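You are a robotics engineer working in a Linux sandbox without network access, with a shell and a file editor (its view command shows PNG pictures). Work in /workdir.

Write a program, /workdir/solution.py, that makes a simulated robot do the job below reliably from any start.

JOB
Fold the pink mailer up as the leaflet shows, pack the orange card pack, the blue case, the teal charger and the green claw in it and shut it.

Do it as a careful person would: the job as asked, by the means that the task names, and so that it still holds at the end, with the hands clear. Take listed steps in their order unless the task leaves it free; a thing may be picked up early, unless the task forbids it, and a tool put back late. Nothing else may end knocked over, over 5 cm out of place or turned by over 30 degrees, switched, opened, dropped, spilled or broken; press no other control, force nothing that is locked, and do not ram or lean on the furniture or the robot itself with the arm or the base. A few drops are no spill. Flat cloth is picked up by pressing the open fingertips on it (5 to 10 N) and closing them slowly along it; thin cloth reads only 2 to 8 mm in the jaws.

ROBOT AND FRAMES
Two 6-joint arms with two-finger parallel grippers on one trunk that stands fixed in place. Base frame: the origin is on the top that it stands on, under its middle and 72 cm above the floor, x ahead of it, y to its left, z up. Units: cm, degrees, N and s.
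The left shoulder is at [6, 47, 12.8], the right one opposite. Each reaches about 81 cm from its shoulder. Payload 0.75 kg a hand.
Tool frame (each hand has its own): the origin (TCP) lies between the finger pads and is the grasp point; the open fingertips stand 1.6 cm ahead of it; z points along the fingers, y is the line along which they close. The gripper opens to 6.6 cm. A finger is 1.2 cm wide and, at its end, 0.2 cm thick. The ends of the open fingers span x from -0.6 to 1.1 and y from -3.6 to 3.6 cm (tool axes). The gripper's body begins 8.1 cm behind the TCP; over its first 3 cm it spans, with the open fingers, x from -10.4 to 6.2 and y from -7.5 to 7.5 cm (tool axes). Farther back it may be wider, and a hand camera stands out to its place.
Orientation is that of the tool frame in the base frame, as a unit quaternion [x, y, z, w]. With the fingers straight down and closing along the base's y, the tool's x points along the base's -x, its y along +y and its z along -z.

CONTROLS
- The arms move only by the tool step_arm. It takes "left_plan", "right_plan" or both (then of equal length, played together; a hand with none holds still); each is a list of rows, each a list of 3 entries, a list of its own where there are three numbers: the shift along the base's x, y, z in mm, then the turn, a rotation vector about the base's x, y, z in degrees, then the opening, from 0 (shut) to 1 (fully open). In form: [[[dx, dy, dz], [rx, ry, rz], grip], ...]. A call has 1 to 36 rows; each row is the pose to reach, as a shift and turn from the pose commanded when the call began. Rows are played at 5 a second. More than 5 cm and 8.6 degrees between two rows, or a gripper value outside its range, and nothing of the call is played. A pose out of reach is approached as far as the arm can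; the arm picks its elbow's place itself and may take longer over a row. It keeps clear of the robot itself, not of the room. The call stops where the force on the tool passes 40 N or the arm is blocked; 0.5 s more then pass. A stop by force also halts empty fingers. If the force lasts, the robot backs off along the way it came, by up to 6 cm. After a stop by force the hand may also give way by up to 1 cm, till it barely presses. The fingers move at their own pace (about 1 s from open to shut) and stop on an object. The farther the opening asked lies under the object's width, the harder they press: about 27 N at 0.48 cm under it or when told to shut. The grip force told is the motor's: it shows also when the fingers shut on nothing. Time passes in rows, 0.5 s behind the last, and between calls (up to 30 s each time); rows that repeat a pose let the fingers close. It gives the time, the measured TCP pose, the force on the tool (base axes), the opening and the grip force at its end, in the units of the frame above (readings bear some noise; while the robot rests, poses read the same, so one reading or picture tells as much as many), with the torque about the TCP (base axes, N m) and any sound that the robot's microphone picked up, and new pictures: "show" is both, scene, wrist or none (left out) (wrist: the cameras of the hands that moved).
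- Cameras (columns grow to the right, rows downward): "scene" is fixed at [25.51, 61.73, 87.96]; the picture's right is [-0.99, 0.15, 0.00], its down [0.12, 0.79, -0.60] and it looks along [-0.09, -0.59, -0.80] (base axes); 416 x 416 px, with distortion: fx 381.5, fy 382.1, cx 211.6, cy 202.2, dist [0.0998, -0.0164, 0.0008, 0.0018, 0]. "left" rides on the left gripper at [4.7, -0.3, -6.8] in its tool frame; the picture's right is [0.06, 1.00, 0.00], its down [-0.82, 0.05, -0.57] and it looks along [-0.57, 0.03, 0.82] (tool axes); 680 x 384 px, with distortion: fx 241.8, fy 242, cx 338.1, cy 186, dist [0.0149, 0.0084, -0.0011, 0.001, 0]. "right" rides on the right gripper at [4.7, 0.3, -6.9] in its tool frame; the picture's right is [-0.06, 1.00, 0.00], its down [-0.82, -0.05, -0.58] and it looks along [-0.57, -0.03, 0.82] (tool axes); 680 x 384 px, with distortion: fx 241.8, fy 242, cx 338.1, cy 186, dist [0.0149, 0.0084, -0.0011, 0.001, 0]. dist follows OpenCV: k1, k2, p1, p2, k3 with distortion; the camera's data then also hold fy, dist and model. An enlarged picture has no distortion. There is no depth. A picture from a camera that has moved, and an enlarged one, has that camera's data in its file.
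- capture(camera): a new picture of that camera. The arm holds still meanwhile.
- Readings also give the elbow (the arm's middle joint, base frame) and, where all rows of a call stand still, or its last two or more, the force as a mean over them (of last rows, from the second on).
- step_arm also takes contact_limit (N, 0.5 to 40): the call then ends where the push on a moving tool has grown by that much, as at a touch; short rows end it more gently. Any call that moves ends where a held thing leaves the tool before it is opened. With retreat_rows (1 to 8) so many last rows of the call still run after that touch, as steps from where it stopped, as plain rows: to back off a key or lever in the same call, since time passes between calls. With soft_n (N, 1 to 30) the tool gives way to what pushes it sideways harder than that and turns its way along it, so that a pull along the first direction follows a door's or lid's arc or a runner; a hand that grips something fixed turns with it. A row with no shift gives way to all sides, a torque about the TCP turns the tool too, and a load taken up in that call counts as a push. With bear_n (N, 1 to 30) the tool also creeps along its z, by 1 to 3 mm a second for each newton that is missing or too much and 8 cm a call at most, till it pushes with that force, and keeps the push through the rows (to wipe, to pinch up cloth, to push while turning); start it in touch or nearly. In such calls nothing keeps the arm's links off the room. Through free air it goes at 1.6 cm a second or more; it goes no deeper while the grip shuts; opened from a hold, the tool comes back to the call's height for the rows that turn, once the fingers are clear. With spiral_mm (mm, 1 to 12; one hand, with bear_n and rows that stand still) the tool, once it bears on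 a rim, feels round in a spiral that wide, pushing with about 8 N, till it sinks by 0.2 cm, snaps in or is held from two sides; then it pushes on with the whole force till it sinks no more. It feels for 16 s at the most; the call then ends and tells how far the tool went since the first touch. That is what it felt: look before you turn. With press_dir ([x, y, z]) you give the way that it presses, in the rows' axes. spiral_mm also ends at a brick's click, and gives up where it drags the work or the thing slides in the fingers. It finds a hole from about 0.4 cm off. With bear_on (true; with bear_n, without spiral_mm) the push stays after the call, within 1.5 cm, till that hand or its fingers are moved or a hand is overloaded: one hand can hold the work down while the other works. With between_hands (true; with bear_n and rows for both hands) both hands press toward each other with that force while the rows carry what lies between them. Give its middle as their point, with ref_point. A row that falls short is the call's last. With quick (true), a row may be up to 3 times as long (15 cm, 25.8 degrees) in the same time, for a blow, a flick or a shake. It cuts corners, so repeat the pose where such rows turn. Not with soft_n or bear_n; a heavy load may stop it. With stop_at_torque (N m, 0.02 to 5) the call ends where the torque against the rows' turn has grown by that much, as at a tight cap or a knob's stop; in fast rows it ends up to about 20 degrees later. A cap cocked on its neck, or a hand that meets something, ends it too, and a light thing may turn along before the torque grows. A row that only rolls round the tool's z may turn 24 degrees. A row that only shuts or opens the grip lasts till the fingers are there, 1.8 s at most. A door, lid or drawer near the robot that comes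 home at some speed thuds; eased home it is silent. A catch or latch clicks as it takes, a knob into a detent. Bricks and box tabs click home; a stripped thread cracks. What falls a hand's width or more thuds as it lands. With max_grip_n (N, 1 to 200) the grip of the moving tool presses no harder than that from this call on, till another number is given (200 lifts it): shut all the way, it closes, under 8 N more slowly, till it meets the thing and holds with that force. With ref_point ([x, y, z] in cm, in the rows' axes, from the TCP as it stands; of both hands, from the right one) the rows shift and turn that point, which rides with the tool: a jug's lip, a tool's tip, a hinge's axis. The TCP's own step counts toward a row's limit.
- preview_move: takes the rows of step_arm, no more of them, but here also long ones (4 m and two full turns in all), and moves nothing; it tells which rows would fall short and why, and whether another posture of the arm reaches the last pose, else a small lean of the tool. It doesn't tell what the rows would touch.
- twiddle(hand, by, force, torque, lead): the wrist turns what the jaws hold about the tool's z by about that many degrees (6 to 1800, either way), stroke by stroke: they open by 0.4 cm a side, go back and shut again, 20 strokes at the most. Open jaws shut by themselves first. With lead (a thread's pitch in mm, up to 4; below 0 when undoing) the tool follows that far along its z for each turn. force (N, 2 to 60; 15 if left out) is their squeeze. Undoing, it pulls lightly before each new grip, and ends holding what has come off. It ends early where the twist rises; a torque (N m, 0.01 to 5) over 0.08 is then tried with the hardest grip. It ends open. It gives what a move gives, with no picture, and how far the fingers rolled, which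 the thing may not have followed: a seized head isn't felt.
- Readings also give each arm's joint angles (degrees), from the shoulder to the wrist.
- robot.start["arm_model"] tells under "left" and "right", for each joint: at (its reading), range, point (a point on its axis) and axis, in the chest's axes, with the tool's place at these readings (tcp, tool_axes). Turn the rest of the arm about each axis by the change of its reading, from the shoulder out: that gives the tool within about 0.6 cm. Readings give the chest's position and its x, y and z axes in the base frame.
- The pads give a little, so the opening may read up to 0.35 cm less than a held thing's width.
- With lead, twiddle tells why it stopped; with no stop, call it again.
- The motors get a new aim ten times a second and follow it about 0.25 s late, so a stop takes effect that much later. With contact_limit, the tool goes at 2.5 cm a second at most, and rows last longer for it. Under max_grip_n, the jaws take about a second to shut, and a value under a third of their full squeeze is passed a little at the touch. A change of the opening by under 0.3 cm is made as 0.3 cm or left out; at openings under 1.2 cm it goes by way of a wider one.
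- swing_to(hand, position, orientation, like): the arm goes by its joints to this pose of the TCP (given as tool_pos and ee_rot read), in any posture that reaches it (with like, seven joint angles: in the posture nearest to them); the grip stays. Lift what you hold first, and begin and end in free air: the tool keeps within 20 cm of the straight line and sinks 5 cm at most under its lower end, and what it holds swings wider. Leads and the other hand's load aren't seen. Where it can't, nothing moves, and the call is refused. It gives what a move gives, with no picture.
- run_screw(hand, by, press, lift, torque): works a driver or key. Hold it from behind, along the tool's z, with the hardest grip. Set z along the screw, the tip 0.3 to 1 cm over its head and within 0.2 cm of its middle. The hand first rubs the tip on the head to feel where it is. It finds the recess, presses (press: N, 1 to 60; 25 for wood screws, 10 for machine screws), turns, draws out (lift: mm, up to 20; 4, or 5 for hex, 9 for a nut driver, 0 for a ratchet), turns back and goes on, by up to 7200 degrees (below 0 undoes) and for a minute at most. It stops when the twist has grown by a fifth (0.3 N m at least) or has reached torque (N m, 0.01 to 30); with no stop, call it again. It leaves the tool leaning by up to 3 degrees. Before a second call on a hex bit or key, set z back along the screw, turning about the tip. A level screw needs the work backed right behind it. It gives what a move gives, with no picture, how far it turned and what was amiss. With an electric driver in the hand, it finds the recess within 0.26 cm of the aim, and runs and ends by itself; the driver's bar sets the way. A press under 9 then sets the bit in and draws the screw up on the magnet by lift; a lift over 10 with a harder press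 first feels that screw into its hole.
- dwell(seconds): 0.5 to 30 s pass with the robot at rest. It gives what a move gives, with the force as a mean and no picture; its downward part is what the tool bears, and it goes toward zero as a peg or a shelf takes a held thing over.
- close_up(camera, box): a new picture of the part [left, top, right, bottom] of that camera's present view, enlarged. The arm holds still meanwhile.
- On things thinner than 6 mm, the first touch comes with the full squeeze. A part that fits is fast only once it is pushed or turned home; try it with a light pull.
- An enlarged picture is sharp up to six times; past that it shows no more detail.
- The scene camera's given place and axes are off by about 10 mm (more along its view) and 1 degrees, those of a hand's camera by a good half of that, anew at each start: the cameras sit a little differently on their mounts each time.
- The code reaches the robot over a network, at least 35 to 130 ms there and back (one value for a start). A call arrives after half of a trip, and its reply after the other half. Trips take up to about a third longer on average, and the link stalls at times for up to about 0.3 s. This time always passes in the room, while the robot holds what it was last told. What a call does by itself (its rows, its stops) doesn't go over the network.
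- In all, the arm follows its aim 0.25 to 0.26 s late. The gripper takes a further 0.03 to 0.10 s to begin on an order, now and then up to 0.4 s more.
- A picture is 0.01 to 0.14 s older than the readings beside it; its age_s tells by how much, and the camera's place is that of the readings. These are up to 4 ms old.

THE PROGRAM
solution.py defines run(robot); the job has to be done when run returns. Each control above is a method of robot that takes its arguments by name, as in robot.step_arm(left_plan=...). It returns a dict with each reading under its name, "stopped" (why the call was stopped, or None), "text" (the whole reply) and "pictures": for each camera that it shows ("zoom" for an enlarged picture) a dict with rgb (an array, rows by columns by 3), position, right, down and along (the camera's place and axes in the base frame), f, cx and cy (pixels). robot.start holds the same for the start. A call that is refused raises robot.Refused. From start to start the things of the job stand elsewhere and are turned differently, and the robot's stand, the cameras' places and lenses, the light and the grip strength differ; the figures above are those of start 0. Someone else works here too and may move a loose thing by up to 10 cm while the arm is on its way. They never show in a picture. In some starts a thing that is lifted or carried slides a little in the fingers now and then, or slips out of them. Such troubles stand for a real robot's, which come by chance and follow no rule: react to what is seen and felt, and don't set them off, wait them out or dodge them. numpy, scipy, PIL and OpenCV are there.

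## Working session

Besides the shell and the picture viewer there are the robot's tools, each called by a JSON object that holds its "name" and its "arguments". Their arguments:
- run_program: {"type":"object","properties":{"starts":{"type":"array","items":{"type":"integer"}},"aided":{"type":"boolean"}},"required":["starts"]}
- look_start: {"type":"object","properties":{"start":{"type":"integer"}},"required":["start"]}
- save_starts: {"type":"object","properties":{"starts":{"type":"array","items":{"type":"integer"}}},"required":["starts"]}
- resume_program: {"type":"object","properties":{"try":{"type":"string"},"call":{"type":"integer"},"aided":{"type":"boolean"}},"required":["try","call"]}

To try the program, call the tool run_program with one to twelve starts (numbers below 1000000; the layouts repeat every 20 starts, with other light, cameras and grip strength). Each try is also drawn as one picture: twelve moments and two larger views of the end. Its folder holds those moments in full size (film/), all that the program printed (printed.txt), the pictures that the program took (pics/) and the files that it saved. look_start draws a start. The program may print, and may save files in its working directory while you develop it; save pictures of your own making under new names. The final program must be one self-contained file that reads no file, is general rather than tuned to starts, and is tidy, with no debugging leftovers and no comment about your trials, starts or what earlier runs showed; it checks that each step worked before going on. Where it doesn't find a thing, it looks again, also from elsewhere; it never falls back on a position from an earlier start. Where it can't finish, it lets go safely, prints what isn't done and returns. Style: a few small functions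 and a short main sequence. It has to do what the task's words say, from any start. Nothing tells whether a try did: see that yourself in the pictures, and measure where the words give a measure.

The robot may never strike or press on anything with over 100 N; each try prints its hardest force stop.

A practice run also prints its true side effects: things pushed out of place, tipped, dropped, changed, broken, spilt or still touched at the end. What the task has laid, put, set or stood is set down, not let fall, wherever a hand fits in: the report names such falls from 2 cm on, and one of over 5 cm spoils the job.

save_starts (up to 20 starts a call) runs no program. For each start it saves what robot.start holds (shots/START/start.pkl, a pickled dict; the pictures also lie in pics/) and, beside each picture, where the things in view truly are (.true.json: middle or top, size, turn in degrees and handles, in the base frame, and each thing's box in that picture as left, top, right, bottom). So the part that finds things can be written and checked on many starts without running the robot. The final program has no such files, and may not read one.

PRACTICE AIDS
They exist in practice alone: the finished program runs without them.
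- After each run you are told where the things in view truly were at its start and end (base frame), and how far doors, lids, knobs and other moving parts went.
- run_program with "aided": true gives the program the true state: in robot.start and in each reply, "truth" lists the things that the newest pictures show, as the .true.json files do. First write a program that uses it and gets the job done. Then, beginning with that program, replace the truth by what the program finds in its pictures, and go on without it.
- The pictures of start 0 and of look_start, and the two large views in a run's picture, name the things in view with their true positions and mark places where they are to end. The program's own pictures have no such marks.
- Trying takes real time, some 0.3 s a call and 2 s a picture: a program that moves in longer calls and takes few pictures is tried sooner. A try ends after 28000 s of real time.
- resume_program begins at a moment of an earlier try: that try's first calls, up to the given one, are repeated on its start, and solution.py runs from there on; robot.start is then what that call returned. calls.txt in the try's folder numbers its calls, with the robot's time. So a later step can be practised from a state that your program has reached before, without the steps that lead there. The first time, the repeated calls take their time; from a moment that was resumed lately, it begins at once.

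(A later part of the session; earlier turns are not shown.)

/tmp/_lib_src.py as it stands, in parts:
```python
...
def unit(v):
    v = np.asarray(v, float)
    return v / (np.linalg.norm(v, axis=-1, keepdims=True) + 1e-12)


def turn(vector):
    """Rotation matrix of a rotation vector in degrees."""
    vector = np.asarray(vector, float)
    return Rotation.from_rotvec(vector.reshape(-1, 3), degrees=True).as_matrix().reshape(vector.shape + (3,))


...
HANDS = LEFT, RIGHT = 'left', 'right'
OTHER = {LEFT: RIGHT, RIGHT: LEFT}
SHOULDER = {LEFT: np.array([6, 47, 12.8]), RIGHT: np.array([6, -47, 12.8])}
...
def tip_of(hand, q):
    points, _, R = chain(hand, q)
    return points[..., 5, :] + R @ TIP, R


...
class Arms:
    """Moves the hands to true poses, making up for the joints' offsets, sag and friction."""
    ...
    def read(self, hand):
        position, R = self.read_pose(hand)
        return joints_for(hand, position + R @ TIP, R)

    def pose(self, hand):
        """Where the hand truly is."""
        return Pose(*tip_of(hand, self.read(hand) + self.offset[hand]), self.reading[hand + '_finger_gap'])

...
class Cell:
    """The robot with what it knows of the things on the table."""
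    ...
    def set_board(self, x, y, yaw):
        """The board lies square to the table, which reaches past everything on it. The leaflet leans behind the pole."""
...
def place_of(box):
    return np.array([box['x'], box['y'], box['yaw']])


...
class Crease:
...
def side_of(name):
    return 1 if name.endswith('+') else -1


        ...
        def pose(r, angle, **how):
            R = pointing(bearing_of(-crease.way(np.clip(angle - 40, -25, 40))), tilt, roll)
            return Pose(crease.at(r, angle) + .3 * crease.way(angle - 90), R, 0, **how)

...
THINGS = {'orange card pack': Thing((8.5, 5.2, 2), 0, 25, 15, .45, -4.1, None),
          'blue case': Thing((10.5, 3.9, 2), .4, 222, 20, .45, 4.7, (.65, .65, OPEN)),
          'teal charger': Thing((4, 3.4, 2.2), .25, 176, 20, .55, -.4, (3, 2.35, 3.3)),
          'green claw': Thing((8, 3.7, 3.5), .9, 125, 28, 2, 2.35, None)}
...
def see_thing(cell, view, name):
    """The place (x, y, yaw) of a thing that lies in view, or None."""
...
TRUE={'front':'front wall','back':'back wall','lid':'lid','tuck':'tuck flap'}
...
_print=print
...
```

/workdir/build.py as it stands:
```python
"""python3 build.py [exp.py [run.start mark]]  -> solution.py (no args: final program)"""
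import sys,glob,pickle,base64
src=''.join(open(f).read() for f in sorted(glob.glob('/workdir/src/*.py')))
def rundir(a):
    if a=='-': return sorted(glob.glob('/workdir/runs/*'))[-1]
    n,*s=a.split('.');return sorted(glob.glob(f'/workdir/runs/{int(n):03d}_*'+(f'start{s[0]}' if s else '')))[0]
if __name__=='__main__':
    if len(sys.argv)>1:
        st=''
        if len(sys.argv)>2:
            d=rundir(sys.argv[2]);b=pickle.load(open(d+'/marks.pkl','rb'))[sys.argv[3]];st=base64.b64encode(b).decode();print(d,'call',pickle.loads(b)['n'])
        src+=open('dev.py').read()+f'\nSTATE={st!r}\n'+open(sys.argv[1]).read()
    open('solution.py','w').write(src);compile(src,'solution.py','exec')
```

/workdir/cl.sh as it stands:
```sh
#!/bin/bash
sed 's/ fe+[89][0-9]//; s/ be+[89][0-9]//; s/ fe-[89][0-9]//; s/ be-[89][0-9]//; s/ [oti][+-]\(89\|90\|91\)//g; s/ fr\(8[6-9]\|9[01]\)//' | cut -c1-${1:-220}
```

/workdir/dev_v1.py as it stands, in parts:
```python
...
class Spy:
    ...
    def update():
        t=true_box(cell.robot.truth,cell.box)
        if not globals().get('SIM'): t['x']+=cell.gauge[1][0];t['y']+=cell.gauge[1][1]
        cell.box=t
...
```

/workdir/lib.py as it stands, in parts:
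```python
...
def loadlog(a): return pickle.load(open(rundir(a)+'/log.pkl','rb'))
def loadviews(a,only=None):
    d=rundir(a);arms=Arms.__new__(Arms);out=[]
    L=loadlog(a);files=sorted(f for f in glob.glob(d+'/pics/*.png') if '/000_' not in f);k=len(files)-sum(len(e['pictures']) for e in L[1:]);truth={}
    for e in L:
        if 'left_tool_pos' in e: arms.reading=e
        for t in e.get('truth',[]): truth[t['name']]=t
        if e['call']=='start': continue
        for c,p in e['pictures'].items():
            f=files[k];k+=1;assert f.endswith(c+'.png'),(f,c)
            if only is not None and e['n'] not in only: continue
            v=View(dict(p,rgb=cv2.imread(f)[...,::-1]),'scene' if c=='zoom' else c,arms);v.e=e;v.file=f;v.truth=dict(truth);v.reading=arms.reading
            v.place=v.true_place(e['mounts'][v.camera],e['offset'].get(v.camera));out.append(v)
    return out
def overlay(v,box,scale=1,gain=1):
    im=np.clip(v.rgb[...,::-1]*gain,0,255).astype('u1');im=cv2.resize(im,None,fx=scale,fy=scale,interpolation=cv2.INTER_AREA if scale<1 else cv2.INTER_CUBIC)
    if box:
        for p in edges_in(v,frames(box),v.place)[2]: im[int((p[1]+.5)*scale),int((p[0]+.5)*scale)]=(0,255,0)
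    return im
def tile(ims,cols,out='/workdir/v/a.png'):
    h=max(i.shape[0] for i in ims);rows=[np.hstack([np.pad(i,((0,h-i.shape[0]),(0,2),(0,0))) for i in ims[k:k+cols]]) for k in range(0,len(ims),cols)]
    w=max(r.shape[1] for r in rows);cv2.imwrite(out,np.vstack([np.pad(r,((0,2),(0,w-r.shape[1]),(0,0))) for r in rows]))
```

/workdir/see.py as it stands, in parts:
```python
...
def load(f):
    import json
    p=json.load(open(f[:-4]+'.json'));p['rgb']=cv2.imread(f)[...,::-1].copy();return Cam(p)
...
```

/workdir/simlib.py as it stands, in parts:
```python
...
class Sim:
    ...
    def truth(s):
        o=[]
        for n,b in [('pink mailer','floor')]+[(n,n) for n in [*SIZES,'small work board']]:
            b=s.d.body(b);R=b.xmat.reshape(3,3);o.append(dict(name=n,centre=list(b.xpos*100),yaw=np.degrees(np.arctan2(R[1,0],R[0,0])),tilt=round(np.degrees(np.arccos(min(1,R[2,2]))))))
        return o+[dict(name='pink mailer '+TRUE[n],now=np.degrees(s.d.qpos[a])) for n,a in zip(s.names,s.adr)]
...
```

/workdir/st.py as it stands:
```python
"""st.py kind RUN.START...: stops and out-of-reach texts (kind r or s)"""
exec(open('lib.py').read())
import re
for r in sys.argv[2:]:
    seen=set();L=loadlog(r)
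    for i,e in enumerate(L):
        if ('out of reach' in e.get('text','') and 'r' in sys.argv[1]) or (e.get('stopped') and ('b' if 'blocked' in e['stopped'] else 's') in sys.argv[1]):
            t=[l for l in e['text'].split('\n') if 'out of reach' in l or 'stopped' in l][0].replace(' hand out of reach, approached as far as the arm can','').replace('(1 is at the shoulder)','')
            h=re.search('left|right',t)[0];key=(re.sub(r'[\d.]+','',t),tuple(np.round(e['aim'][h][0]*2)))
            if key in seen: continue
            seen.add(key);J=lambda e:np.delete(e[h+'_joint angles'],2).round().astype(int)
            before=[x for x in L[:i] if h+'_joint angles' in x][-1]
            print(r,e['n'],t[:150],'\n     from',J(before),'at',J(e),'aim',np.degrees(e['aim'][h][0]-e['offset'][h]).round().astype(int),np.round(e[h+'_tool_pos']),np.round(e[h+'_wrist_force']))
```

View /workdir/v/a.png

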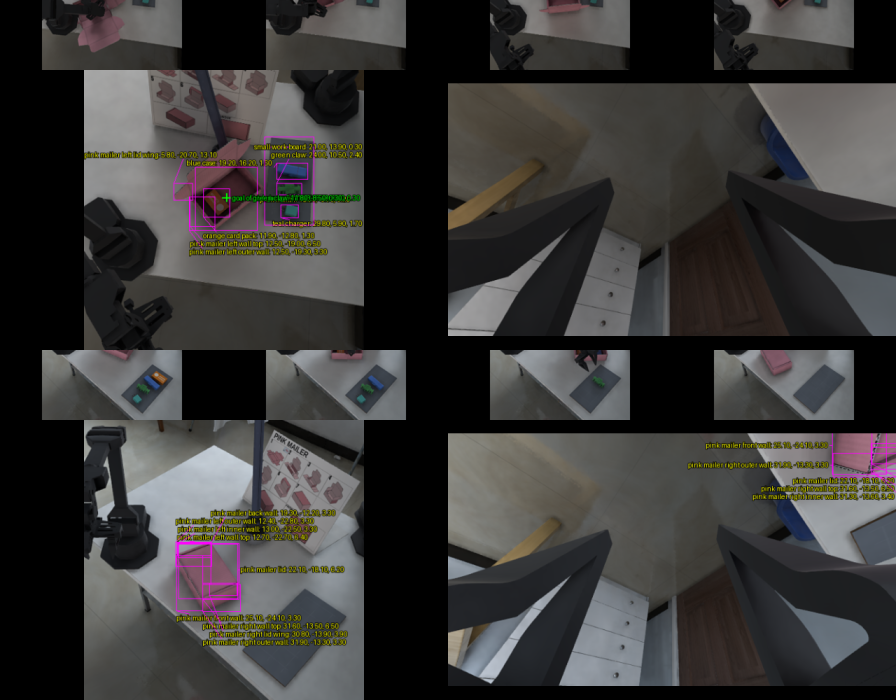

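```bash
cd /workdir; cat > an9.py <<'E'
exec(open('lib.py').read())
import re
for r in sys.argv[1:]:
    L=[e for e in loadlog(r) if 'aim' in e and 'left_tool_pos' in e];last=-9
    for i,e in enumerate(L):
        t=e['tag'].split()
        if len(t)!=2 or e['call']!='step_arm' or t[0] not in('i+','i-','be+','be-','fr'): continue
        w=LEFT if t[1]=='l' else RIGHT;h=OTHER[w];f=e['aim'][h][2];prev=L[i-1];fp=prev['aim'][h][2]
        if np.linalg.norm(fp[:2])<1 or prev['tag']==e['tag']: continue
        seq=[x for x in L[i:i+4] if x['tag']==e['tag']];stop=[x['stopped'] for x in seq if x['stopped']]
        q=prev['aim'][h][0];tip,R=tip_of(h,q);rad=unit((tip-SHOULDER[h])*[1,1,0]);B=np.array([rad,np.cross(Z,rad),Z])
        F=[np.array(x[h+'_wrist_force']) for x in [prev]+seq[:2]]
        if stop or np.linalg.norm(F[0])>27 or t[0][0]=='i': _print(r[3:],e['n'],t[0],h[0],'r%.0f'%np.linalg.norm((tip-SHOULDER[h])[:2]),'q3 %.0f q5 %.0f'%tuple(np.degrees(q[[2,4]])),'z',(B@R[:,2]).round(1),'br',(B@fp)[:2].round(),'F0',(B@F[0]).round(),'F1',(B@F[1]).round(),'STOP '+re.search('left|right',stop[0])[0][0] if stop else '')
E
python3 an9.py 43.40 43.47 43.41 43.53 43.52 43.46 | sed 's/\. / /g; s/\.\]/]/g; s/  */ /g'
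```

```text
40 170 be- l r52 q3 79 q5 60 z [ 0.1 -0.1 -1 ] br [ 1 -3] F0 [ 2 5 17] F1 [2 0 4] STOP r
40 189 be- l r52 q3 81 q5 58 z [ 0.1 0.1 -1 ] br [ 1 -3] F0 [ 5 3 17] F1 [2 0 4] STOP r
40 355 i+ l r55 q3 72 q5 60 z [ 0.2 0.1 -1 ] br [3 2] F0 [-0 -2 17] F1 [-3 -2 17] 
40 422 i- r r44 q3 102 q5 50 z [ 0.1 0.1 -1 ] br [3 1] F0 [-4 -1 20] F1 [-5 -2 19] 
47 295 i+ r r29 q3 128 q5 54 z [-0.1 -0.1 -1 ] br [3 1] F0 [-6 -4 21] F1 [-7 -4 22] STOP r
47 313 i+ r r28 q3 128 q5 54 z [-0.1 -0.1 -1 ] br [3 1] F0 [-3 -0 21] F1 [-5 -0 20] STOP r
47 331 i+ r r28 q3 128 q5 54 z [-0.1 -0.1 -1 ] br [3 1] F0 [-5 -1 27] F1 [-6 -0 27] STOP r
47 358 i+ r r23 q3 131 q5 66 z [-0.3 -0.4 -0.9] br [ 3 -0] F0 [-5 -0 27] F1 [-5 -1 27] STOP r
47 376 i+ r r19 q3 134 q5 68 z [-0.4 -0.2 -0.9] br [ 3 -0] F0 [-2 3 31] F1 [-4 2 31] STOP l
47 394 i+ r r22 q3 132 q5 66 z [-0.3 -0.4 -0.9] br [ 3 -0] F0 [-2 3 24] F1 [-5 1 23] 
41 341 i- r r27 q3 129 q5 57 z [-0.2 0 -1 ] br [ 3 -1] F0 [-1 -0 25] F1 [-6 -0 25] STOP r
41 359 i- r r26 q3 131 q5 55 z [-0.1 0.1 -1 ] br [ 3 -1] F0 [-2 -1 23] F1 [-4 -1 22] 
41 413 i+ r r32 q3 130 q5 39 z [ 0.1 0.1 -1 ] br [3 0] F0 [-2 -0 20] F1 [-3 1 20] STOP r
41 431 i+ r r28 q3 128 q5 54 z [-0.1 0.1 -1 ] br [3 1] F0 [-2 -1 24] F1 [-4 -1 24] STOP r
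41 449 i+ r r32 q3 128 q5 45 z [ 0.1 0.2 -1 ] br [3 0] F0 [-2 -1 18] F1 [-3 0 19] 
41 474 i+ r r33 q3 130 q5 38 z [ 0.2 0.1 -1 ] br [ 3 -2] F0 [ 3 3 22] F1 [ 2 5 20] 
53 305 i- l r53 q3 71 q5 68 z [ 0 0.2 -1 ] br [2 2] F0 [-3 -4 17] F1 [-3 -5 18] 
53 329 i- r r26 q3 130 q5 56 z [-0.2 -0 -1 ] br [ 3 -1] F0 [-7 2 22] F1 [-8 2 22] 
53 383 i+ r r33 q3 128 q5 40 z [ 0.1 0.1 -1 ] br [3 1] F0 [-6 -3 24] F1 [-6 -2 23] STOP l
53 401 i+ r r29 q3 125 q5 55 z [-0.1 0.1 -1 ] br [3 1] F0 [-6 -2 22] F1 [-7 -1 23] STOP r
53 431 i+ r r32 q3 132 q5 38 z [ 0.1 0.1 -1 ] br [ 3 -2] F0 [-1 3 22] F1 [-2 2 20] 
52 310 i- r r44 q3 103 q5 47 z [ 0.2 0.1 -1 ] br [ 3 -1] F0 [ 2 1 20] F1 [ 1 1 19] 
52 323 i- r r40 q3 96 q5 68 z [-0.2 -0.1 -1 ] br [ 3 -1] F0 [ 2 1 21] F1 [ 0 1 20] 
52 365 i+ l r54 q3 75 q5 59 z [ 0.2 0.1 -1 ] br [ 3 -0] F0 [ 1 1 20] F1 [-1 1 18] 
52 378 i+ l r54 q3 71 q5 65 z [ 0.1 0.1 -1 ] br [ 3 -0] F0 [-12 1 15] F1 [-9 1 16] 
46 366 i- r r28 q3 127 q5 57 z [-0.2 0.1 -1 ] br [ 3 -1] F0 [-3 0 24] F1 [-6 1 23] 
46 420 i+ r r29 q3 126 q5 55 z [-0.1 0.1 -1 ] br [3 1] F0 [-1 -0 21] F1 [-3 -1 22] 
```

```bash
cd /workdir; cat an8.py; cat > an9.py <<'E'
exec(open('lib.py').read())
import re
for r in sys.argv[1:]:
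    L=[e for e in loadlog(r) if 'aim' in e]
    for i,e in enumerate(L):
        t=e['tag'].split()
        if len(t)!=2 or e['call']!='step_arm' or t[0] not in('i+','i-'): continue
        w=LEFT if t[1]=='l' else RIGHT;h=OTHER[w];prev=L[i-1];fp=prev['aim'][h][2]
        if np.linalg.norm(fp[:2])<1 or prev['tag']==e['tag']: continue
        seq=[x for x in L[i:i+4] if x['tag']==e['tag']];stop=[x['stopped'] for x in seq if x['stopped']]
        T={};T0={}
        for x in L[:i]: T0.update({k['name']:k for k in x.get('truth',[])})
        for x in L[i:i+13]:
            if x['tag'] and x not in seq and T: break
            T.update({k['name']:k for k in x.get('truth',[])})
        s=t[0][1];ang=[T.get('pink mailer '+TRUE[n+s],{}).get('now') for n in('outer','top','inner')]
        q=prev['aim'][w][0];tip,R=tip_of(w,q);rad=unit((tip-SHOULDER[w])*[1,1,0]);b=e['box'];Rb=turn(b['yaw']*Z);out=Rb[:,0]*side_of(s);B=np.array([out,np.cross(Z,out),Z])
        A=Arms.__new__(Arms);A.reading=e;A.offset=e['offset'];c=place_of(b)*[1,1,0]
        m0,m1=T0['pink mailer'],T.get('pink mailer',T0['pink mailer'])
        _print(r[3:],e['n'],t[0],w[0],'r%.0f q3 %.0f dir%.0f steep%.0f'%(np.linalg.norm((tip-SHOULDER[w])[:2]),np.degrees(q[2]),np.degrees(np.arccos(-out@rad)),np.degrees(np.arcsin(-R[2,2]))),'camL' if (B@R[:,0])[1]>0 else 'camR','err',(B@(c-m0['centre']))[0].round(1),'moved',(B@(np.array(m1['centre'])-m0['centre']))[:2].round(1),ang,'STOP'*bool(stop))
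E
python3 an9.py 43.{40,41,42,43,46,47,51,52,53,59} | sed 's/\. / /g; s/\.\]/]/g; s/  */ /g'
```

```text
"""pries: readings at each call end"""
exec(open('lib.py').read())
for r in sys.argv[2:]:
  T={};last=None
  for e in loadlog(r):
    T.update({t['name']:t for t in e.get('truth',[])})
    if 'clock' in e and 'aim' in e and e['tag'].startswith(sys.argv[1]):
        h={'l':LEFT,'r':RIGHT}[e['tag'][-1]]
        if e['aim'][h][1]<6.5: continue
        b=true_box(T,e['box']);Rb=turn(b['yaw']*Z);c=np.array([b['x'],b['y'],0]);A=Arms.__new__(Arms);A.reading=e;A.offset=e['offset']
        p=A.pose(h);a,Ra=tip_of(h,e['aim'][h][0]);w=-np.sign(p.R[2,1]);t=p.tip+w*p.R[:,1]*p.gap/2;a=a+w*Ra[:,1]*3.3
        n=[k for k in TRUE if short(k)==e['tag'].split()[0]][0];out=Rb@PANELS[n].outward
        if last!=e['n']-1: _print('\n',r,e['n'],e['tag'],'st%.0f'%np.degrees(np.arcsin(-Ra[2,2])),end='')
        last=e['n'];o=A.pose(OTHER[h])
        if t[2]<4.5: _print(' | is %.2f %.2f F %.0f %.0f a%.0f sl%.1f H%.0f q%s'%((t-c)@out-END[n],t[2],np.array(e[h+'_wrist_force'])@out,e[h+'_wrist_force'][2],b[n],(c-[e['box']['x'],e['box']['y'],0])@out,e[OTHER[h]+'_wrist_force'][2],np.degrees(A.read(h)).round().astype(int)),end='')
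        else: _print(' => %.0f'%b[n],end='')
40 355 i+ r r39 q3 98 dir94 steep42 camR err 0.2 moved [-0.1 -0.1] [0.1, 2.5, 10.7] 
40 422 i- l r37 q3 131 dir40 steep56 camL err -0.2 moved [-0.3 -0.1] [0.2, -1.6, 12.7] 
41 341 i- l r55 q3 81 dir59 steep42 camL err 0.1 moved [-0.2 -0.1] [0.0, -0.3, 0.7] STOP
41 359 i- l r56 q3 77 dir60 steep42 camL err 0.1 moved [-0.1 -0.1] [17.3, 0.3, 3.3] 
41 413 i+ l r45 q3 120 dir39 steep42 camL err -0.0 moved [-0.5 -0.2] [0.5, 0.8, 0.9] STOP
41 431 i+ l r46 q3 114 dir40 steep49 camL err 0.1 moved [-0.4 -0.2] [-0.0, 0.5, 0.6] STOP
41 449 i+ l r47 q3 114 dir42 steep42 camL err 0.1 moved [-0.4 -0 ] [0.3, 0.8, 4.2] 
41 474 i+ l r47 q3 101 dir61 steep49 camL err 0.1 moved [-0.2 -0.1] [14.7, 2.5, 6.5] 
42 309 i- r r29 q3 122 dir92 steep42 camR err 0.1 moved [-0.3 -0.1] [0.2, -0.7, 11.3] 
42 322 i- r r29 q3 122 dir91 steep42 camR err 0.1 moved [0 0] [13.4, 1.0, 13.1] 
43 335 i- r r24 q3 134 dir85 steep42 camR err -0.3 moved [-0.3 -0 ] [0.0, 5.5, 5.2] 
43 359 i- l r50 q3 87 dir68 steep49 camL err 0.4 moved [0 0] [13.8, 7.7, 7.4] 
43 444 i+ l r49 q3 80 dir81 steep42 camL err 0.5 moved [-0.1 -0 ] [0.0, 4.7, 0.9] 
43 457 i+ l r49 q3 81 dir80 steep49 camL err 0.5 moved [-0.1 -0.1] [15.7, 6.9, 3.0] 
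46 366 i- l r54 q3 83 dir61 steep42 camL err 0.1 moved [0 0] [18.2, 0.4, 3.3] 
46 420 i+ l r51 q3 104 dir43 steep42 camL err -0.0 moved [-0.5 -0.2] [17.3, 0.3, 2.1] 
47 295 i+ l r54 q3 99 dir40 steep42 camL err 0.2 moved [-0.4 -0 ] [0.4, 0.7, 0.8] STOP
47 313 i+ l r55 q3 91 dir41 steep49 camL err 0.2 moved [-0.4 -0.1] [0.4, 0.9, 1.0] STOP
47 331 i+ l r55 q3 93 dir43 steep42 camL err 0.2 moved [-0.2 -0.2] [0.7, 1.1, 0.8] STOP
47 358 i+ l r51 q3 105 dir33 steep49 camL err 0.1 moved [-0.4 0.1] [0.5, 0.4, 0.3] STOP
47 376 i+ l r52 q3 107 dir35 steep42 camL err 0.2 moved [-0.1 -0.1] [0.3, 0.2, 0.1] STOP
47 394 i+ l r52 q3 102 dir35 steep49 camL err 0.2 moved [0 0] [16.4, 0.2, 8.6] 
51 343 i+ l r56 q3 92 dir43 steep42 camL err -0.2 moved [0.4 0.8] [17.9, 0.3, 4.2] 
52 310 i- l r47 q3 90 dir77 steep42 camL err 0.1 moved [-0.2 -0.1] [0.1, 10.1, 1.3] 
52 323 i- l r47 q3 89 dir77 steep49 camL err 0.1 moved [0 0] [12.9, 11.7, 3.2] 
52 365 i+ r r32 q3 127 dir73 steep42 camR err 0.2 moved [-0.2 0.1] [0.3, 0.1, 10.9] 
52 378 i+ r r32 q3 127 dir73 steep42 camR err 0.3 moved [ 0.1 -0 ] [12.9, 1.7, 12.6] 
53 305 i- r r46 q3 72 dir109 steep56 camR err 0.2 moved [-0.1 0.1] [0.0, 4.3, -1.6] 
53 329 i- l r50 q3 98 dir55 steep49 camL err 0.2 moved [0 0] [16.3, 6.7, 0.5] 
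53 383 i+ l r45 q3 122 dir37 steep42 camL err 0.1 moved [0 0] [0.0, -0.1, 0.5] STOP
53 401 i+ l r45 q3 117 dir37 steep49 camL err 0.1 moved [-0.4 -0.2] [0.2, 1.3, 2.8] STOP
53 431 i+ l r46 q3 108 dir55 steep42 camL err 0.1 moved [0 0] [18.0, 0.3, 2.0] 
59 401 i- l r51 q3 109 dir23 steep49 camL err -0.0 moved [-0.3 -0.1] [0.6, 0.8, 0.9] STOP
59 419 i- l r52 q3 108 dir24 steep49 camL err -0.0 moved [-0.4 -0.2] [0.2, 3.3, 4.4] 
59 432 i- l r52 q3 106 dir25 steep49 camL err -0.0 moved [0 0] [14.6, 5.3, 6.7] 
59 507 i+ l r49 q3 109 dir27 steep56 camL err -0.0 moved [-0.2 -0.1] [0.1, 0.3, 0.3] STOP
59 525 i+ l r49 q3 108 dir28 steep56 camL err 0.0 moved [0 0] [0.3, -1.7, 11.7] 
59 538 i+ l r49 q3 108 dir29 steep56 camL err -0.0 moved [0 0] [13.5, 0.1, 13.3] 
```

```bash
cd /workdir; cat simrun.py e10.py; wc -l simlib.py; grep -n "def stage" -A12 simlib.py; python3 sh.py 43.47 lr2 293 297 | ./cl.sh;  python3 sh.py 43.46 lr2 419 422 | ./cl.sh
```

```text
"""python3 simrun.py start ["python statements"]"""
exec(open('/workdir/lib.py').read());exec(open('/workdir/simlib.py').read());exec(open('/workdir/blind.py').read())
STATE='';SIM=True
def stage(place,n,**more):
    b=flat_box(*place)
    for d in [dict(front=88),{'back ear+':88,'back ear-':88},dict(back=37),{'front ear+':88,'front ear-':88},{'outer+':90,'top+':90,'inner+':90,'back':88},{'outer-':90,'top-':90,'inner-':90},dict(packed=True),{'wing+':90,'wing-':90},dict(tuck=60)][:n]: b.update(d)
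    return b|{k.replace('P','+').replace('M','-').replace('_',' '):v for k,v in more.items()}
exec(' '.join(sys.argv[2:]))
sim=Sim(int(sys.argv[1]),globals().get('BOX'));os.chdir('/workdir/sim');t=time.time()
if globals().get('REC'): sim.record(*REC)
run(sim);_print(*SPY.notes,'sim %.0f s in %.0f s'%(sim.d.time,time.time()-t),sep='\n')
if sim.film: tile([sim.film[int(i)] for i in np.unique(np.linspace(0,len(sim.film)-1,globals().get('FRAMES',15)).round())],5)
LOUD=1
def fold_walls(cell):
    flap='back ear+';work=lift_edge(cell.box,flap,0);plan=arrange(cell,work);hand=plan.worker;cell.park(hand);take_hold(cell,OTHER[hand],plan.hold);glance(cell)
    flip=FLIPS[[i for i,q in enumerate(work.paths) if q is plan.path][0]//2];T=cell.robot.truth
    near=Crease(flat_box(0,0,0),flap,9.2);out=near.out;first=True
    for steep,push,down in (60,9,1),(50,9,1),(60,9,4),(60,13.5,1),(44,9,1):
        R=near.tool(steep,flip);corner=.18*cos(steep)*Z;b0=true_box(T,cell.box)
        if first: d0=place_of(cell.box)-place_of(b0)
        cell.box.update(zip(('x','y','yaw'),place_of(b0)+d0))
        pre=on_box(cell,[finger(-flip, near.edge + 1.6 * out + 3 * Z, R), finger(-flip, near.edge + .7 * out + .7 * Z, R)])
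        if leeway(joints_for(hand,*pre[1][:2]))<2: print('skip',steep);continue
        if first: cell.travel(hand,pre[0]);first=False
        cell.arms.follow(hand,pre);cell.picture(hand)
        path=[finger(-flip, near.edge + corner + ahead * out, R, force=-dn * Z - inward * out, step=CREEP) for ahead, dn, inward in ((.5, 4, 0), (0, max(3,down), 5), (-.15, down, push))]
        path+=[finger(-flip, near.at(near.length - .15, a) + corner, R, step=.25,force=near.resistance(6, a) * min(1, a / 14) - push * near.way(a)) for a in (2,4,7,10,13.5)]
        o=f'{steep} {push} {down}:'
        for p in on_box(cell,path):
            cell.arms.follow(hand,[p]);b=true_box(T,cell.box);Rb=turn(b['yaw']*Z);q=cell.arms.pose(hand);t=(q.tip-flip*q.R[:,1]*q.gap/2-[b['x'],b['y'],0])@Rb;F=np.array(cell.arms.reading[hand+'_wrist_force'])@Rb
            o+=' |%.2f %.2f F%.0f,%.0f a%.1f'%(t[0]-END[flap],t[2],F[0],F[2],b[flap])
            if p.force[2]==-down: cell.picture(hand)
        print(o,'slid %.2f'%((place_of(b)-place_of(b0))*[1,1,0]@Rb)[0])
        cell.arms.follow(hand,on_box(cell,[finger(-flip, near.at(near.length + 1, 14), R)]))
    raise Enough
113 simlib.py
295 i+ l  |l 22.69 -0.02 3.15 e 2.96 -0.17 -10.80 F 7 6 4 g6.6|r 0.05 0.16 0.36 e -0.13 -0.01 -0.05 F -8 -0 22 g0.0
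296 i+ l stopped in row 17 (right hand): the force on the tool passed its limit |l 21.83 0.29 3.71 e 1.71 -0.56 -10.24 F -2 -4 4 g6.6|r 0.37 0.09 0.37 e -0.22 -0.10 -0.04 F 0 -0 -0 g0.0
297 i+ l  |l 21.86 0.31 3.66 e 0.03 0.02 -0.05 F -2 -3 3 g6.6|r 0.37 0.09 0.37 e 0.00 0.00 0.00 F -0 1 -0 g0.0
420 i+ l  |l 22.39 -0.55 2.98 e 2.88 -0.07 -10.97 F 5 6 4 g6.6|r -0.18 -0.35 0.21 e -0.15 0.08 -0.13 F -3 -1 22 g0.0
421 i+ l  |l 19.81 0.37 13.96 e -0.08 0.03 0.01 F -9 -11 -1 g6.6|r 0.14 -0.36 0.19 e -0.22 -0.07 -0.15 F -8 -1 22 g0.0
422 i+ l  |l 19.96 0.42 13.94 e -0.03 0.05 -0.01 F -8 -10 -2 g6.6|r 0.40 -0.20 7.39 e -0.05 0.06 0.05 F -2 1 -8 g0.0
```

```bash
cd /workdir; cat > tr.py <<'E'
"""tr.py RUN.START name from to: when a true value changes"""
exec(open('lib.py').read())
last=None;n=sys.argv[2]
for e in loadlog(sys.argv[1]):
    for t in e.get('truth',[]):
        if t['name']==('pink mailer '+TRUE[n] if n in TRUE else n) and int(sys.argv[3])<=e['n']<=int(sys.argv[4]):
            v=np.array([t['now']] if n in TRUE else [*t['centre'],t['yaw']/10,t.get('tilt',0)/10])
            if last is None or abs(v-last).max()>(2 if n in TRUE else .35): _print(f"({seen if last is not None else ''})",e['n'],e['tag'],v,end=' | ');last=v
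            seen=e['n']
_print()
E
python3 tr.py 43.41 tuck 513 720; python3 tr.py 43.41 lid 513 720;  python3 tr.py 43.41 'pink mailer' 513 720; grep -n "" runs/043_start41/notes.txt | sed -n '/:618 /,/:669 /p' | cut -d: -f2- | cut -c1-100; python3 tr.py 43.51 'pink mailer' 326 360;python3 tr.py 43.47 'pink mailer' 400 423; python3 tr.py 43.40 'small work board' 0 999;python3 tr.py 43.51 'small work board' 0 999
```

```text
() 513  [0.] | (642) 646 tce r [-31.1] | 
() 513  [0.4] | 
() 513  [ 12.1 -10.7   0.2   7.1   0. ] | (519) 520 slide r [19.9  1.2  0.2 12.1  0. ] | (589) 590 slide l [25.4 -5.   0.2 15.   0. ] | 
618   look 26 -5 -210 e 0.3 -0.1 -0 t+90(86)
618    o -4.2 0.6 1.3 89 t0 | b 4.7 0.9 1.3 89 t0 | t -19.9 -18.8 1.7 155 t0 | g -12.6 -20.0 2.4 83 
618 == making room t1495
618   plan 0.02 l p [4] h []
632   look 26 -5 -210 e 0.3 -0.1 -0 t+90(86)
632    o -6.1 0.8 1.3 84 t0 | b 6.2 1.0 1.3 95 t0 | t -19.9 -18.8 1.7 155 t0 | g -12.6 -20.0 2.4 83 
632 == packing the teal charger t1522
641   put r 41 11 tilt40
648   plan 0.23 l p [4] h []
669   look 26 -5 -210 e 0.3 -0.1 -0 tu1(-31) t+90(86)
() 326  [ 29.2 -15.3   0.2  12.3   0. ] | (330) 331 slide r [ 23.2 -25.5   0.2   7.2   0. ] | (344) 345 i+ l [ 22.6 -25.    3.    7.3   2.5] | 
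() 400  [ 11.6 -25.5   0.2   6.9   0. ] | (406) 407 slide r [ 25.4 -13.6   0.2  10.9   0. ] | (407) 408 slide r [ 26.  -12.4   3.6  11.    3.1] | 
() 0  [19.  32.5  0.3  9.   0. ] | (402) 407  [19.8 35.1  0.3  9.8  0. ] | 
() 0  [44.4  8.4  0.3  4.5  0. ] | 
```

```bash
cd /workdir; cat > t14.py <<'E'
"""t14.py RUN.START name from to: see_thing in hand pictures"""
exec(open('lib.py').read())
def cell_at(r,n):
    marks=pickle.load(open(rundir(r)+'/marks.pkl','rb'));s=pickle.loads(marks[str(max(int(k) for k in marks if int(k)<=n))])
    cell=Cell.__new__(Cell);vars(cell).update(s['cell']);cell.set_board(*cell.board);return cell
if __name__=='__main__':
  ims=[]
  for k in range(1,len(sys.argv),4):
    r,name,lo,hi=sys.argv[k:k+4];name=[n for n in THINGS if n.startswith(name)][0];cell=cell_at(r,int(lo))
    for v in loadviews(r,range(int(lo),int(hi)+1)):
        if v.camera=='scene': continue
        s=see_thing(cell,v,name);t=v.truth[name];A=Arms.__new__(Arms);A.reading=v.reading;A.offset=v.e['offset'];p=A.pose(v.camera)
        _print(r,v.e['n'],v.camera[0],p.tip.round(1),'q6 %.0f'%np.degrees(A.read(v.camera)[5]),None if s is None else ((s-[*t['centre'][:2],t['yaw']+90*(name[0]=='t')]+[0,0,90])%[1e9,1e9,180]*[0,0,1]-[0,0,90]+(s-t['centre'])*[1,1,0]).round(1),t['centre'][:2])
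        if s is None or len(ims)<3: ims.append(overlay(v,None,.5,1.3))
  tile(ims[:9],3)
E
python3 t14.py 43.46 b 489 500 43.59 b 681 685 43.59 b 695 703 43.59 b 726 734 43.53 t 537 543
```

```text
Traceback (most recent call last):
  File "/workdir/t14.py", line 10, in <module>
    for v in loadviews(r,range(int(lo),int(hi)+1)):
             ~~~~~~~~~^^^^^^^^^^^^^^^^^^^^^^^^^^^^
  File "<string>", line 15, in loadviews
AssertionError: ('/workdir/runs/043_start46/pics/107_left.png', 'zoom')
```

View /workdir/v/a.png

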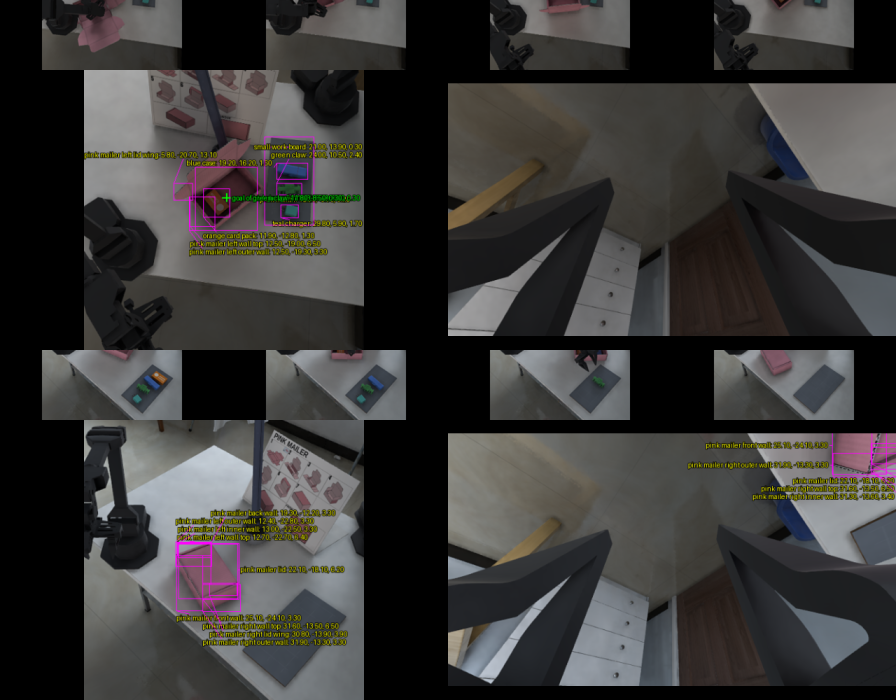

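```bash
cd /workdir; ls runs/043_start46/pics/*.png | wc -l; ls runs/043_start46/pics/*.png | sed -n '1,6p;$p'; python3 - <<'E'
exec(open('lib.py').read())
L=loadlog('43.46');_print(sum(len(e['pictures']) for e in L[1:]))
import os
f=sorted(int(x[:3]) for x in os.listdir('runs/043_start46/pics') if x.endswith('png'));_print([(a,b) for a,b in zip(f,f[1:]) if b-a>1][:9])
E
df -h /workdir | tail -1
```

```text
268
runs/043_start46/pics/000_left.png
runs/043_start46/pics/000_right.png
runs/043_start46/pics/000_scene.png
runs/043_start46/pics/006_scene.png
runs/043_start46/pics/007_zoom.png
runs/043_start46/pics/011_left.png
runs/043_start46/pics/991_right.png
265
[(0, 6), (7, 11), (11, 14), (14, 18), (18, 22), (22, 25), (25, 29), (29, 33), (33, 36)]
/dev/vda        252G  3.0G   79G   4% /
```

```bash
cd /workdir; sed -i "s|files=sorted(f for f in glob.glob(d+'/pics/\*.png') if '/000_' not in f)|files=sorted((f for f in glob.glob(d+'/pics/*.png') if '/000_' not in f),key=lambda f:int(f.split('/')[-1].split('_')[0]))|" lib.py; python3 t14.py 43.46 b 489 500 43.59 b 681 685 43.59 b 695 703 43.59 b 726 734 43.53 t 537 543
```

```text
43.46 489 r [ 31.8 -47.2  23.5] q6 1 None [41.7, 11.8]
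43.46 491 l [34.9 17.4 19.3] q6 3 [0.2 0.1 0.1] [41.7, 11.8]
43.46 493 l [42.9 12.6 10.1] q6 -75 [ 0.1 -0.   2.1] [41.7, 11.8]
43.46 495 l [42.1 11.9  3.4] q6 -76 [0.8 1.2 4.2] [41.7, 11.8]
43.46 498 l [43.5 13.8 10.1] q6 -77 [ 0.2 -0.1  3.9] [41.7, 11.8]
43.46 500 l [42.2 11.8  3.4] q6 -78 [0.8 1.1 2.5] [41.7, 11.8]
43.59 681 r [ 14.4 -22.2  23.9] q6 -2 None [19.2, 16.2]
43.59 684 l [21.3 17.5  9.8] q6 -87 None [19.2, 16.2]
43.59 695 r [ 14.4 -22.6  23.7] q6 -1 None [19.2, 16.2]
43.59 698 l [23.9 25.2 19.2] q6 62 [ 0.2 -0.   0.3] [19.2, 16.2]
43.59 700 l [21.4 17.7  9.8] q6 -86 [ 0.2  0.1 -0.4] [19.2, 16.2]
43.59 702 l [19.8 16.6  3.3] q6 -84 None [19.2, 16.2]
43.59 726 r [ 14.4 -22.6  23.8] q6 -1 None [19.2, 16.2]
43.59 729 l [14.  17.7 21. ] q6 -51 [ 0.3 -0.2  0.8] [19.2, 16.2]
43.59 731 l [17.6 14.2  9.9] q6 53 [ 0.  -0.2 -1.1] [19.2, 16.2]
43.59 733 l [19.7 16.4  3.4] q6 -84 None [19.2, 16.2]
43.53 537 r [ 32.  -47.   23.8] q6 4 None [52.0, 1.3]
43.53 539 l [34.8 18.1 19.1] q6 -0 [ 0.8  0.9 89.9] [52.0, 1.3]
43.53 541 l [50.1  6.2  9.1] q6 21 [1.1 0.5 0.1] [52.0, 1.3]
```

View /workdir/v/a.png

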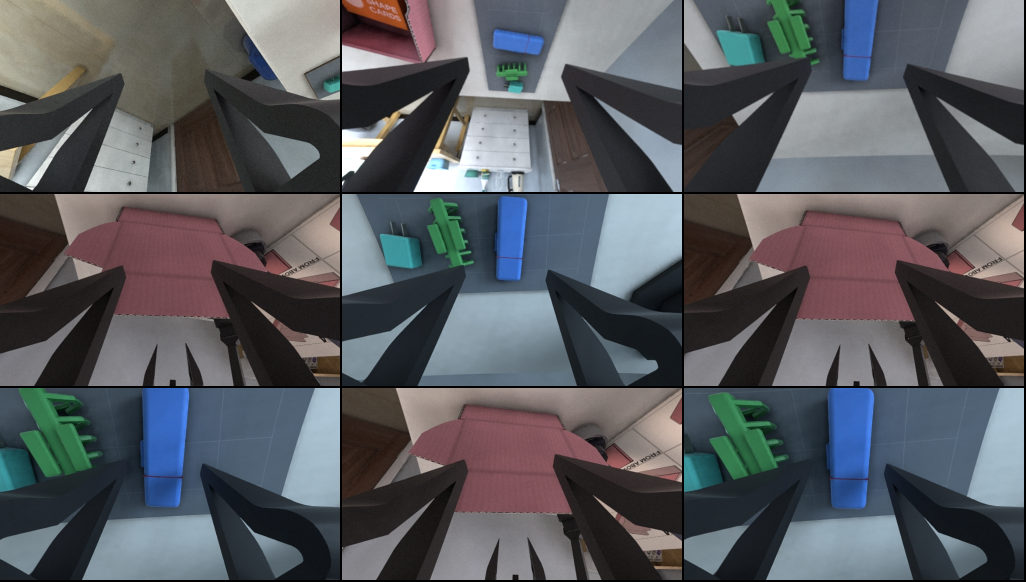

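```bash
cd /workdir; python3 sh.py 43.43 lrt 66 69 | ./cl.sh; python3 sh.py 43.43 lrt 85 87 | ./cl.sh;python3 sh.py 43.59 rt 91 93 | ./cl.sh; python3 sh.py 43.59 rt 108 109 | ./cl.sh; python3 sh.py 43.40 rt 169 170 | ./cl.sh; python3 st.py s 43.40 | head -4; python3 no.py 43.59 0 90; cat > an9.py <<'E'
exec(open('lib.py').read())
D=[]
for r in sys.argv[1:]:
    for e in loadlog(r):
      if 'aim' in e and e['call']=='step_arm' and not e['stopped']:
        for h in HANDS:
            q,g,f=e['aim'][h];tip,R=tip_of(h,q)
            if f[2]==-12 and tip[2]<1 and e['tag'].endswith(h[0]): D.append((np.linalg.norm((tip-SHOULDER[h])[:2]),np.linalg.norm(e[h+'_wrist_force']),np.linalg.norm(f[:2])>4.5))
D=np.array(D)
for m in 0,1:
  for lo in range(15,65,5):
    k=(D[:,0]>=lo)&(D[:,0]<lo+5)&(D[:,2]==m)
    if k.any(): _print(m,lo,k.sum(),np.percentile(D[k,1],[0,50,100]).round(),end='; ')
E
python3 an9.py 43.{40,41,42,43,46,47,51,52,53,59}
```

```text
66 slide l  |l 7.4 -0.3 0.2 e 0.2 0.1 -0.2 F -13 3 17 g0.0|r -40.9 1.6 23.7 e -0.1 -0.1 0.1 F 2 3 -2 g6.6  M18.5 -7.8 113
68 slide r  |l 7.3 -0.2 0.2 e 0.2 0.1 -0.2 F -10 2 15 g0.0|r -5.1 19.6 0.4 e 0.0 0.2 -0.0 F -0 -1 22 g0.0  M18.5 -7.7 113
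69 slide r stopped in row 4 (left hand): the force on the tool passed its limit a |l 7.3 -0.3 0.2 e 4.6 -3.4 -0.2 F -6 1 1 g0.0|r -5.0 19.8 0.5 e 12.3 4.6 0.1 F -7 5 1 g0.0  M19.2 -8.3 116
86 slide r  |l 7.3 -0.3 0.1 e 0.1 0.0 -0.3 F -8 2 17 g0.0|r -5.1 19.6 0.3 e 0.0 0.1 -0.1 F 6 -6 24 g0.0  M19.2 -8.3 116
87 slide r stopped in row 13 (right hand): the force on the tool passed its limit |l 7.2 -0.3 0.1 e -0.9 -3.5 -0.2 F 3 -1 -1 g0.0|r -6.6 18.9 0.4 e 4.1 1.8 0.0 F -0 0 2 g0.0  M21.1 -8.8 134
92 slide r  |r -0.1 -0.4 0.3 e -0.0 0.1 -0.1 F 1 -1 23 g0.0 fr20 M14.4 -25.3 82
93 slide r stopped in row 4 (right hand): the force on the tool passed its limit  |r -0.1 -0.4 0.4 e 1.6 2.3 -0.0 F -0 0 3 g0.0 fr20 M14.5 -25.4 82
108 slide r  |r -0.0 -0.4 0.4 e -0.0 0.0 -0.0 F 2 -1 21 g0.0 fr20 M14.5 -25.4 82
109 slide r stopped in row 6 (right hand): the force on the tool passed its limit  |r -0.3 -0.7 0.4 e 1.0 1.5 0.0 F -2 1 2 g0.0 fr20 M15.0 -25.9 82
170 be- r stopped in row 13 (right hand): the force on the tool passed its limit |r -14.7 9.0 2.8 e 0.8 0.0 -4.5 F 1 4 1 g6.5 M24.1 -11.5 32
43.40 170 stopped in row 13 (right hand): the force on the tool passed its limit at 40 N (the readings are from after the stop); the commanded pose is now the m 
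     from [ 117    6  131  -57   58 -141] at [ 114   11  133  -63   54 -137] aim [ 116    3  130  -56   60 -146] [  7. -13.   3.] [-2.  4.  1.]
43.40 380 stopped in row 8 (right hand): the force on the tool passed its limit at 48 N (the readings are from after the stop); the commanded pose is now the me 
     from [ 36   8 118  56  43 -48] at [ 49   4 119  14  27  -3] aim [ 55   9 121 -10  27  25] [ 32. -13.   9.] [ 0. -0. -0.]
43.59  S63(13,-28,59) E0.6,-0.1,0
63 FRONT: S(15,-24,89)lr#9 L75(15,-26,83) P0.69r0,199 L88 fr=21
88 FRONT: S(17,-27,82)r#9
0 15 3 [21. 26. 29.]; 0 20 9 [19. 25. 31.]; 0 25 21 [17. 23. 30.]; 0 30 17 [12. 22. 29.]; 0 35 9 [16. 21. 23.]; 0 40 6 [16. 20. 22.]; 0 45 6 [16. 21. 23.]; 0 50 17 [13. 20. 24.]; 0 55 12 [12. 17. 29.]; 0 60 9 [12. 16. 28.]; 1 15 2 [22. 23. 25.]; 1 20 2 [12. 13. 14.]; 1 25 1 [16. 16. 16.]; 1 30 2 [22. 24. 26.]; 1 40 1 [15. 15. 15.]; 
```

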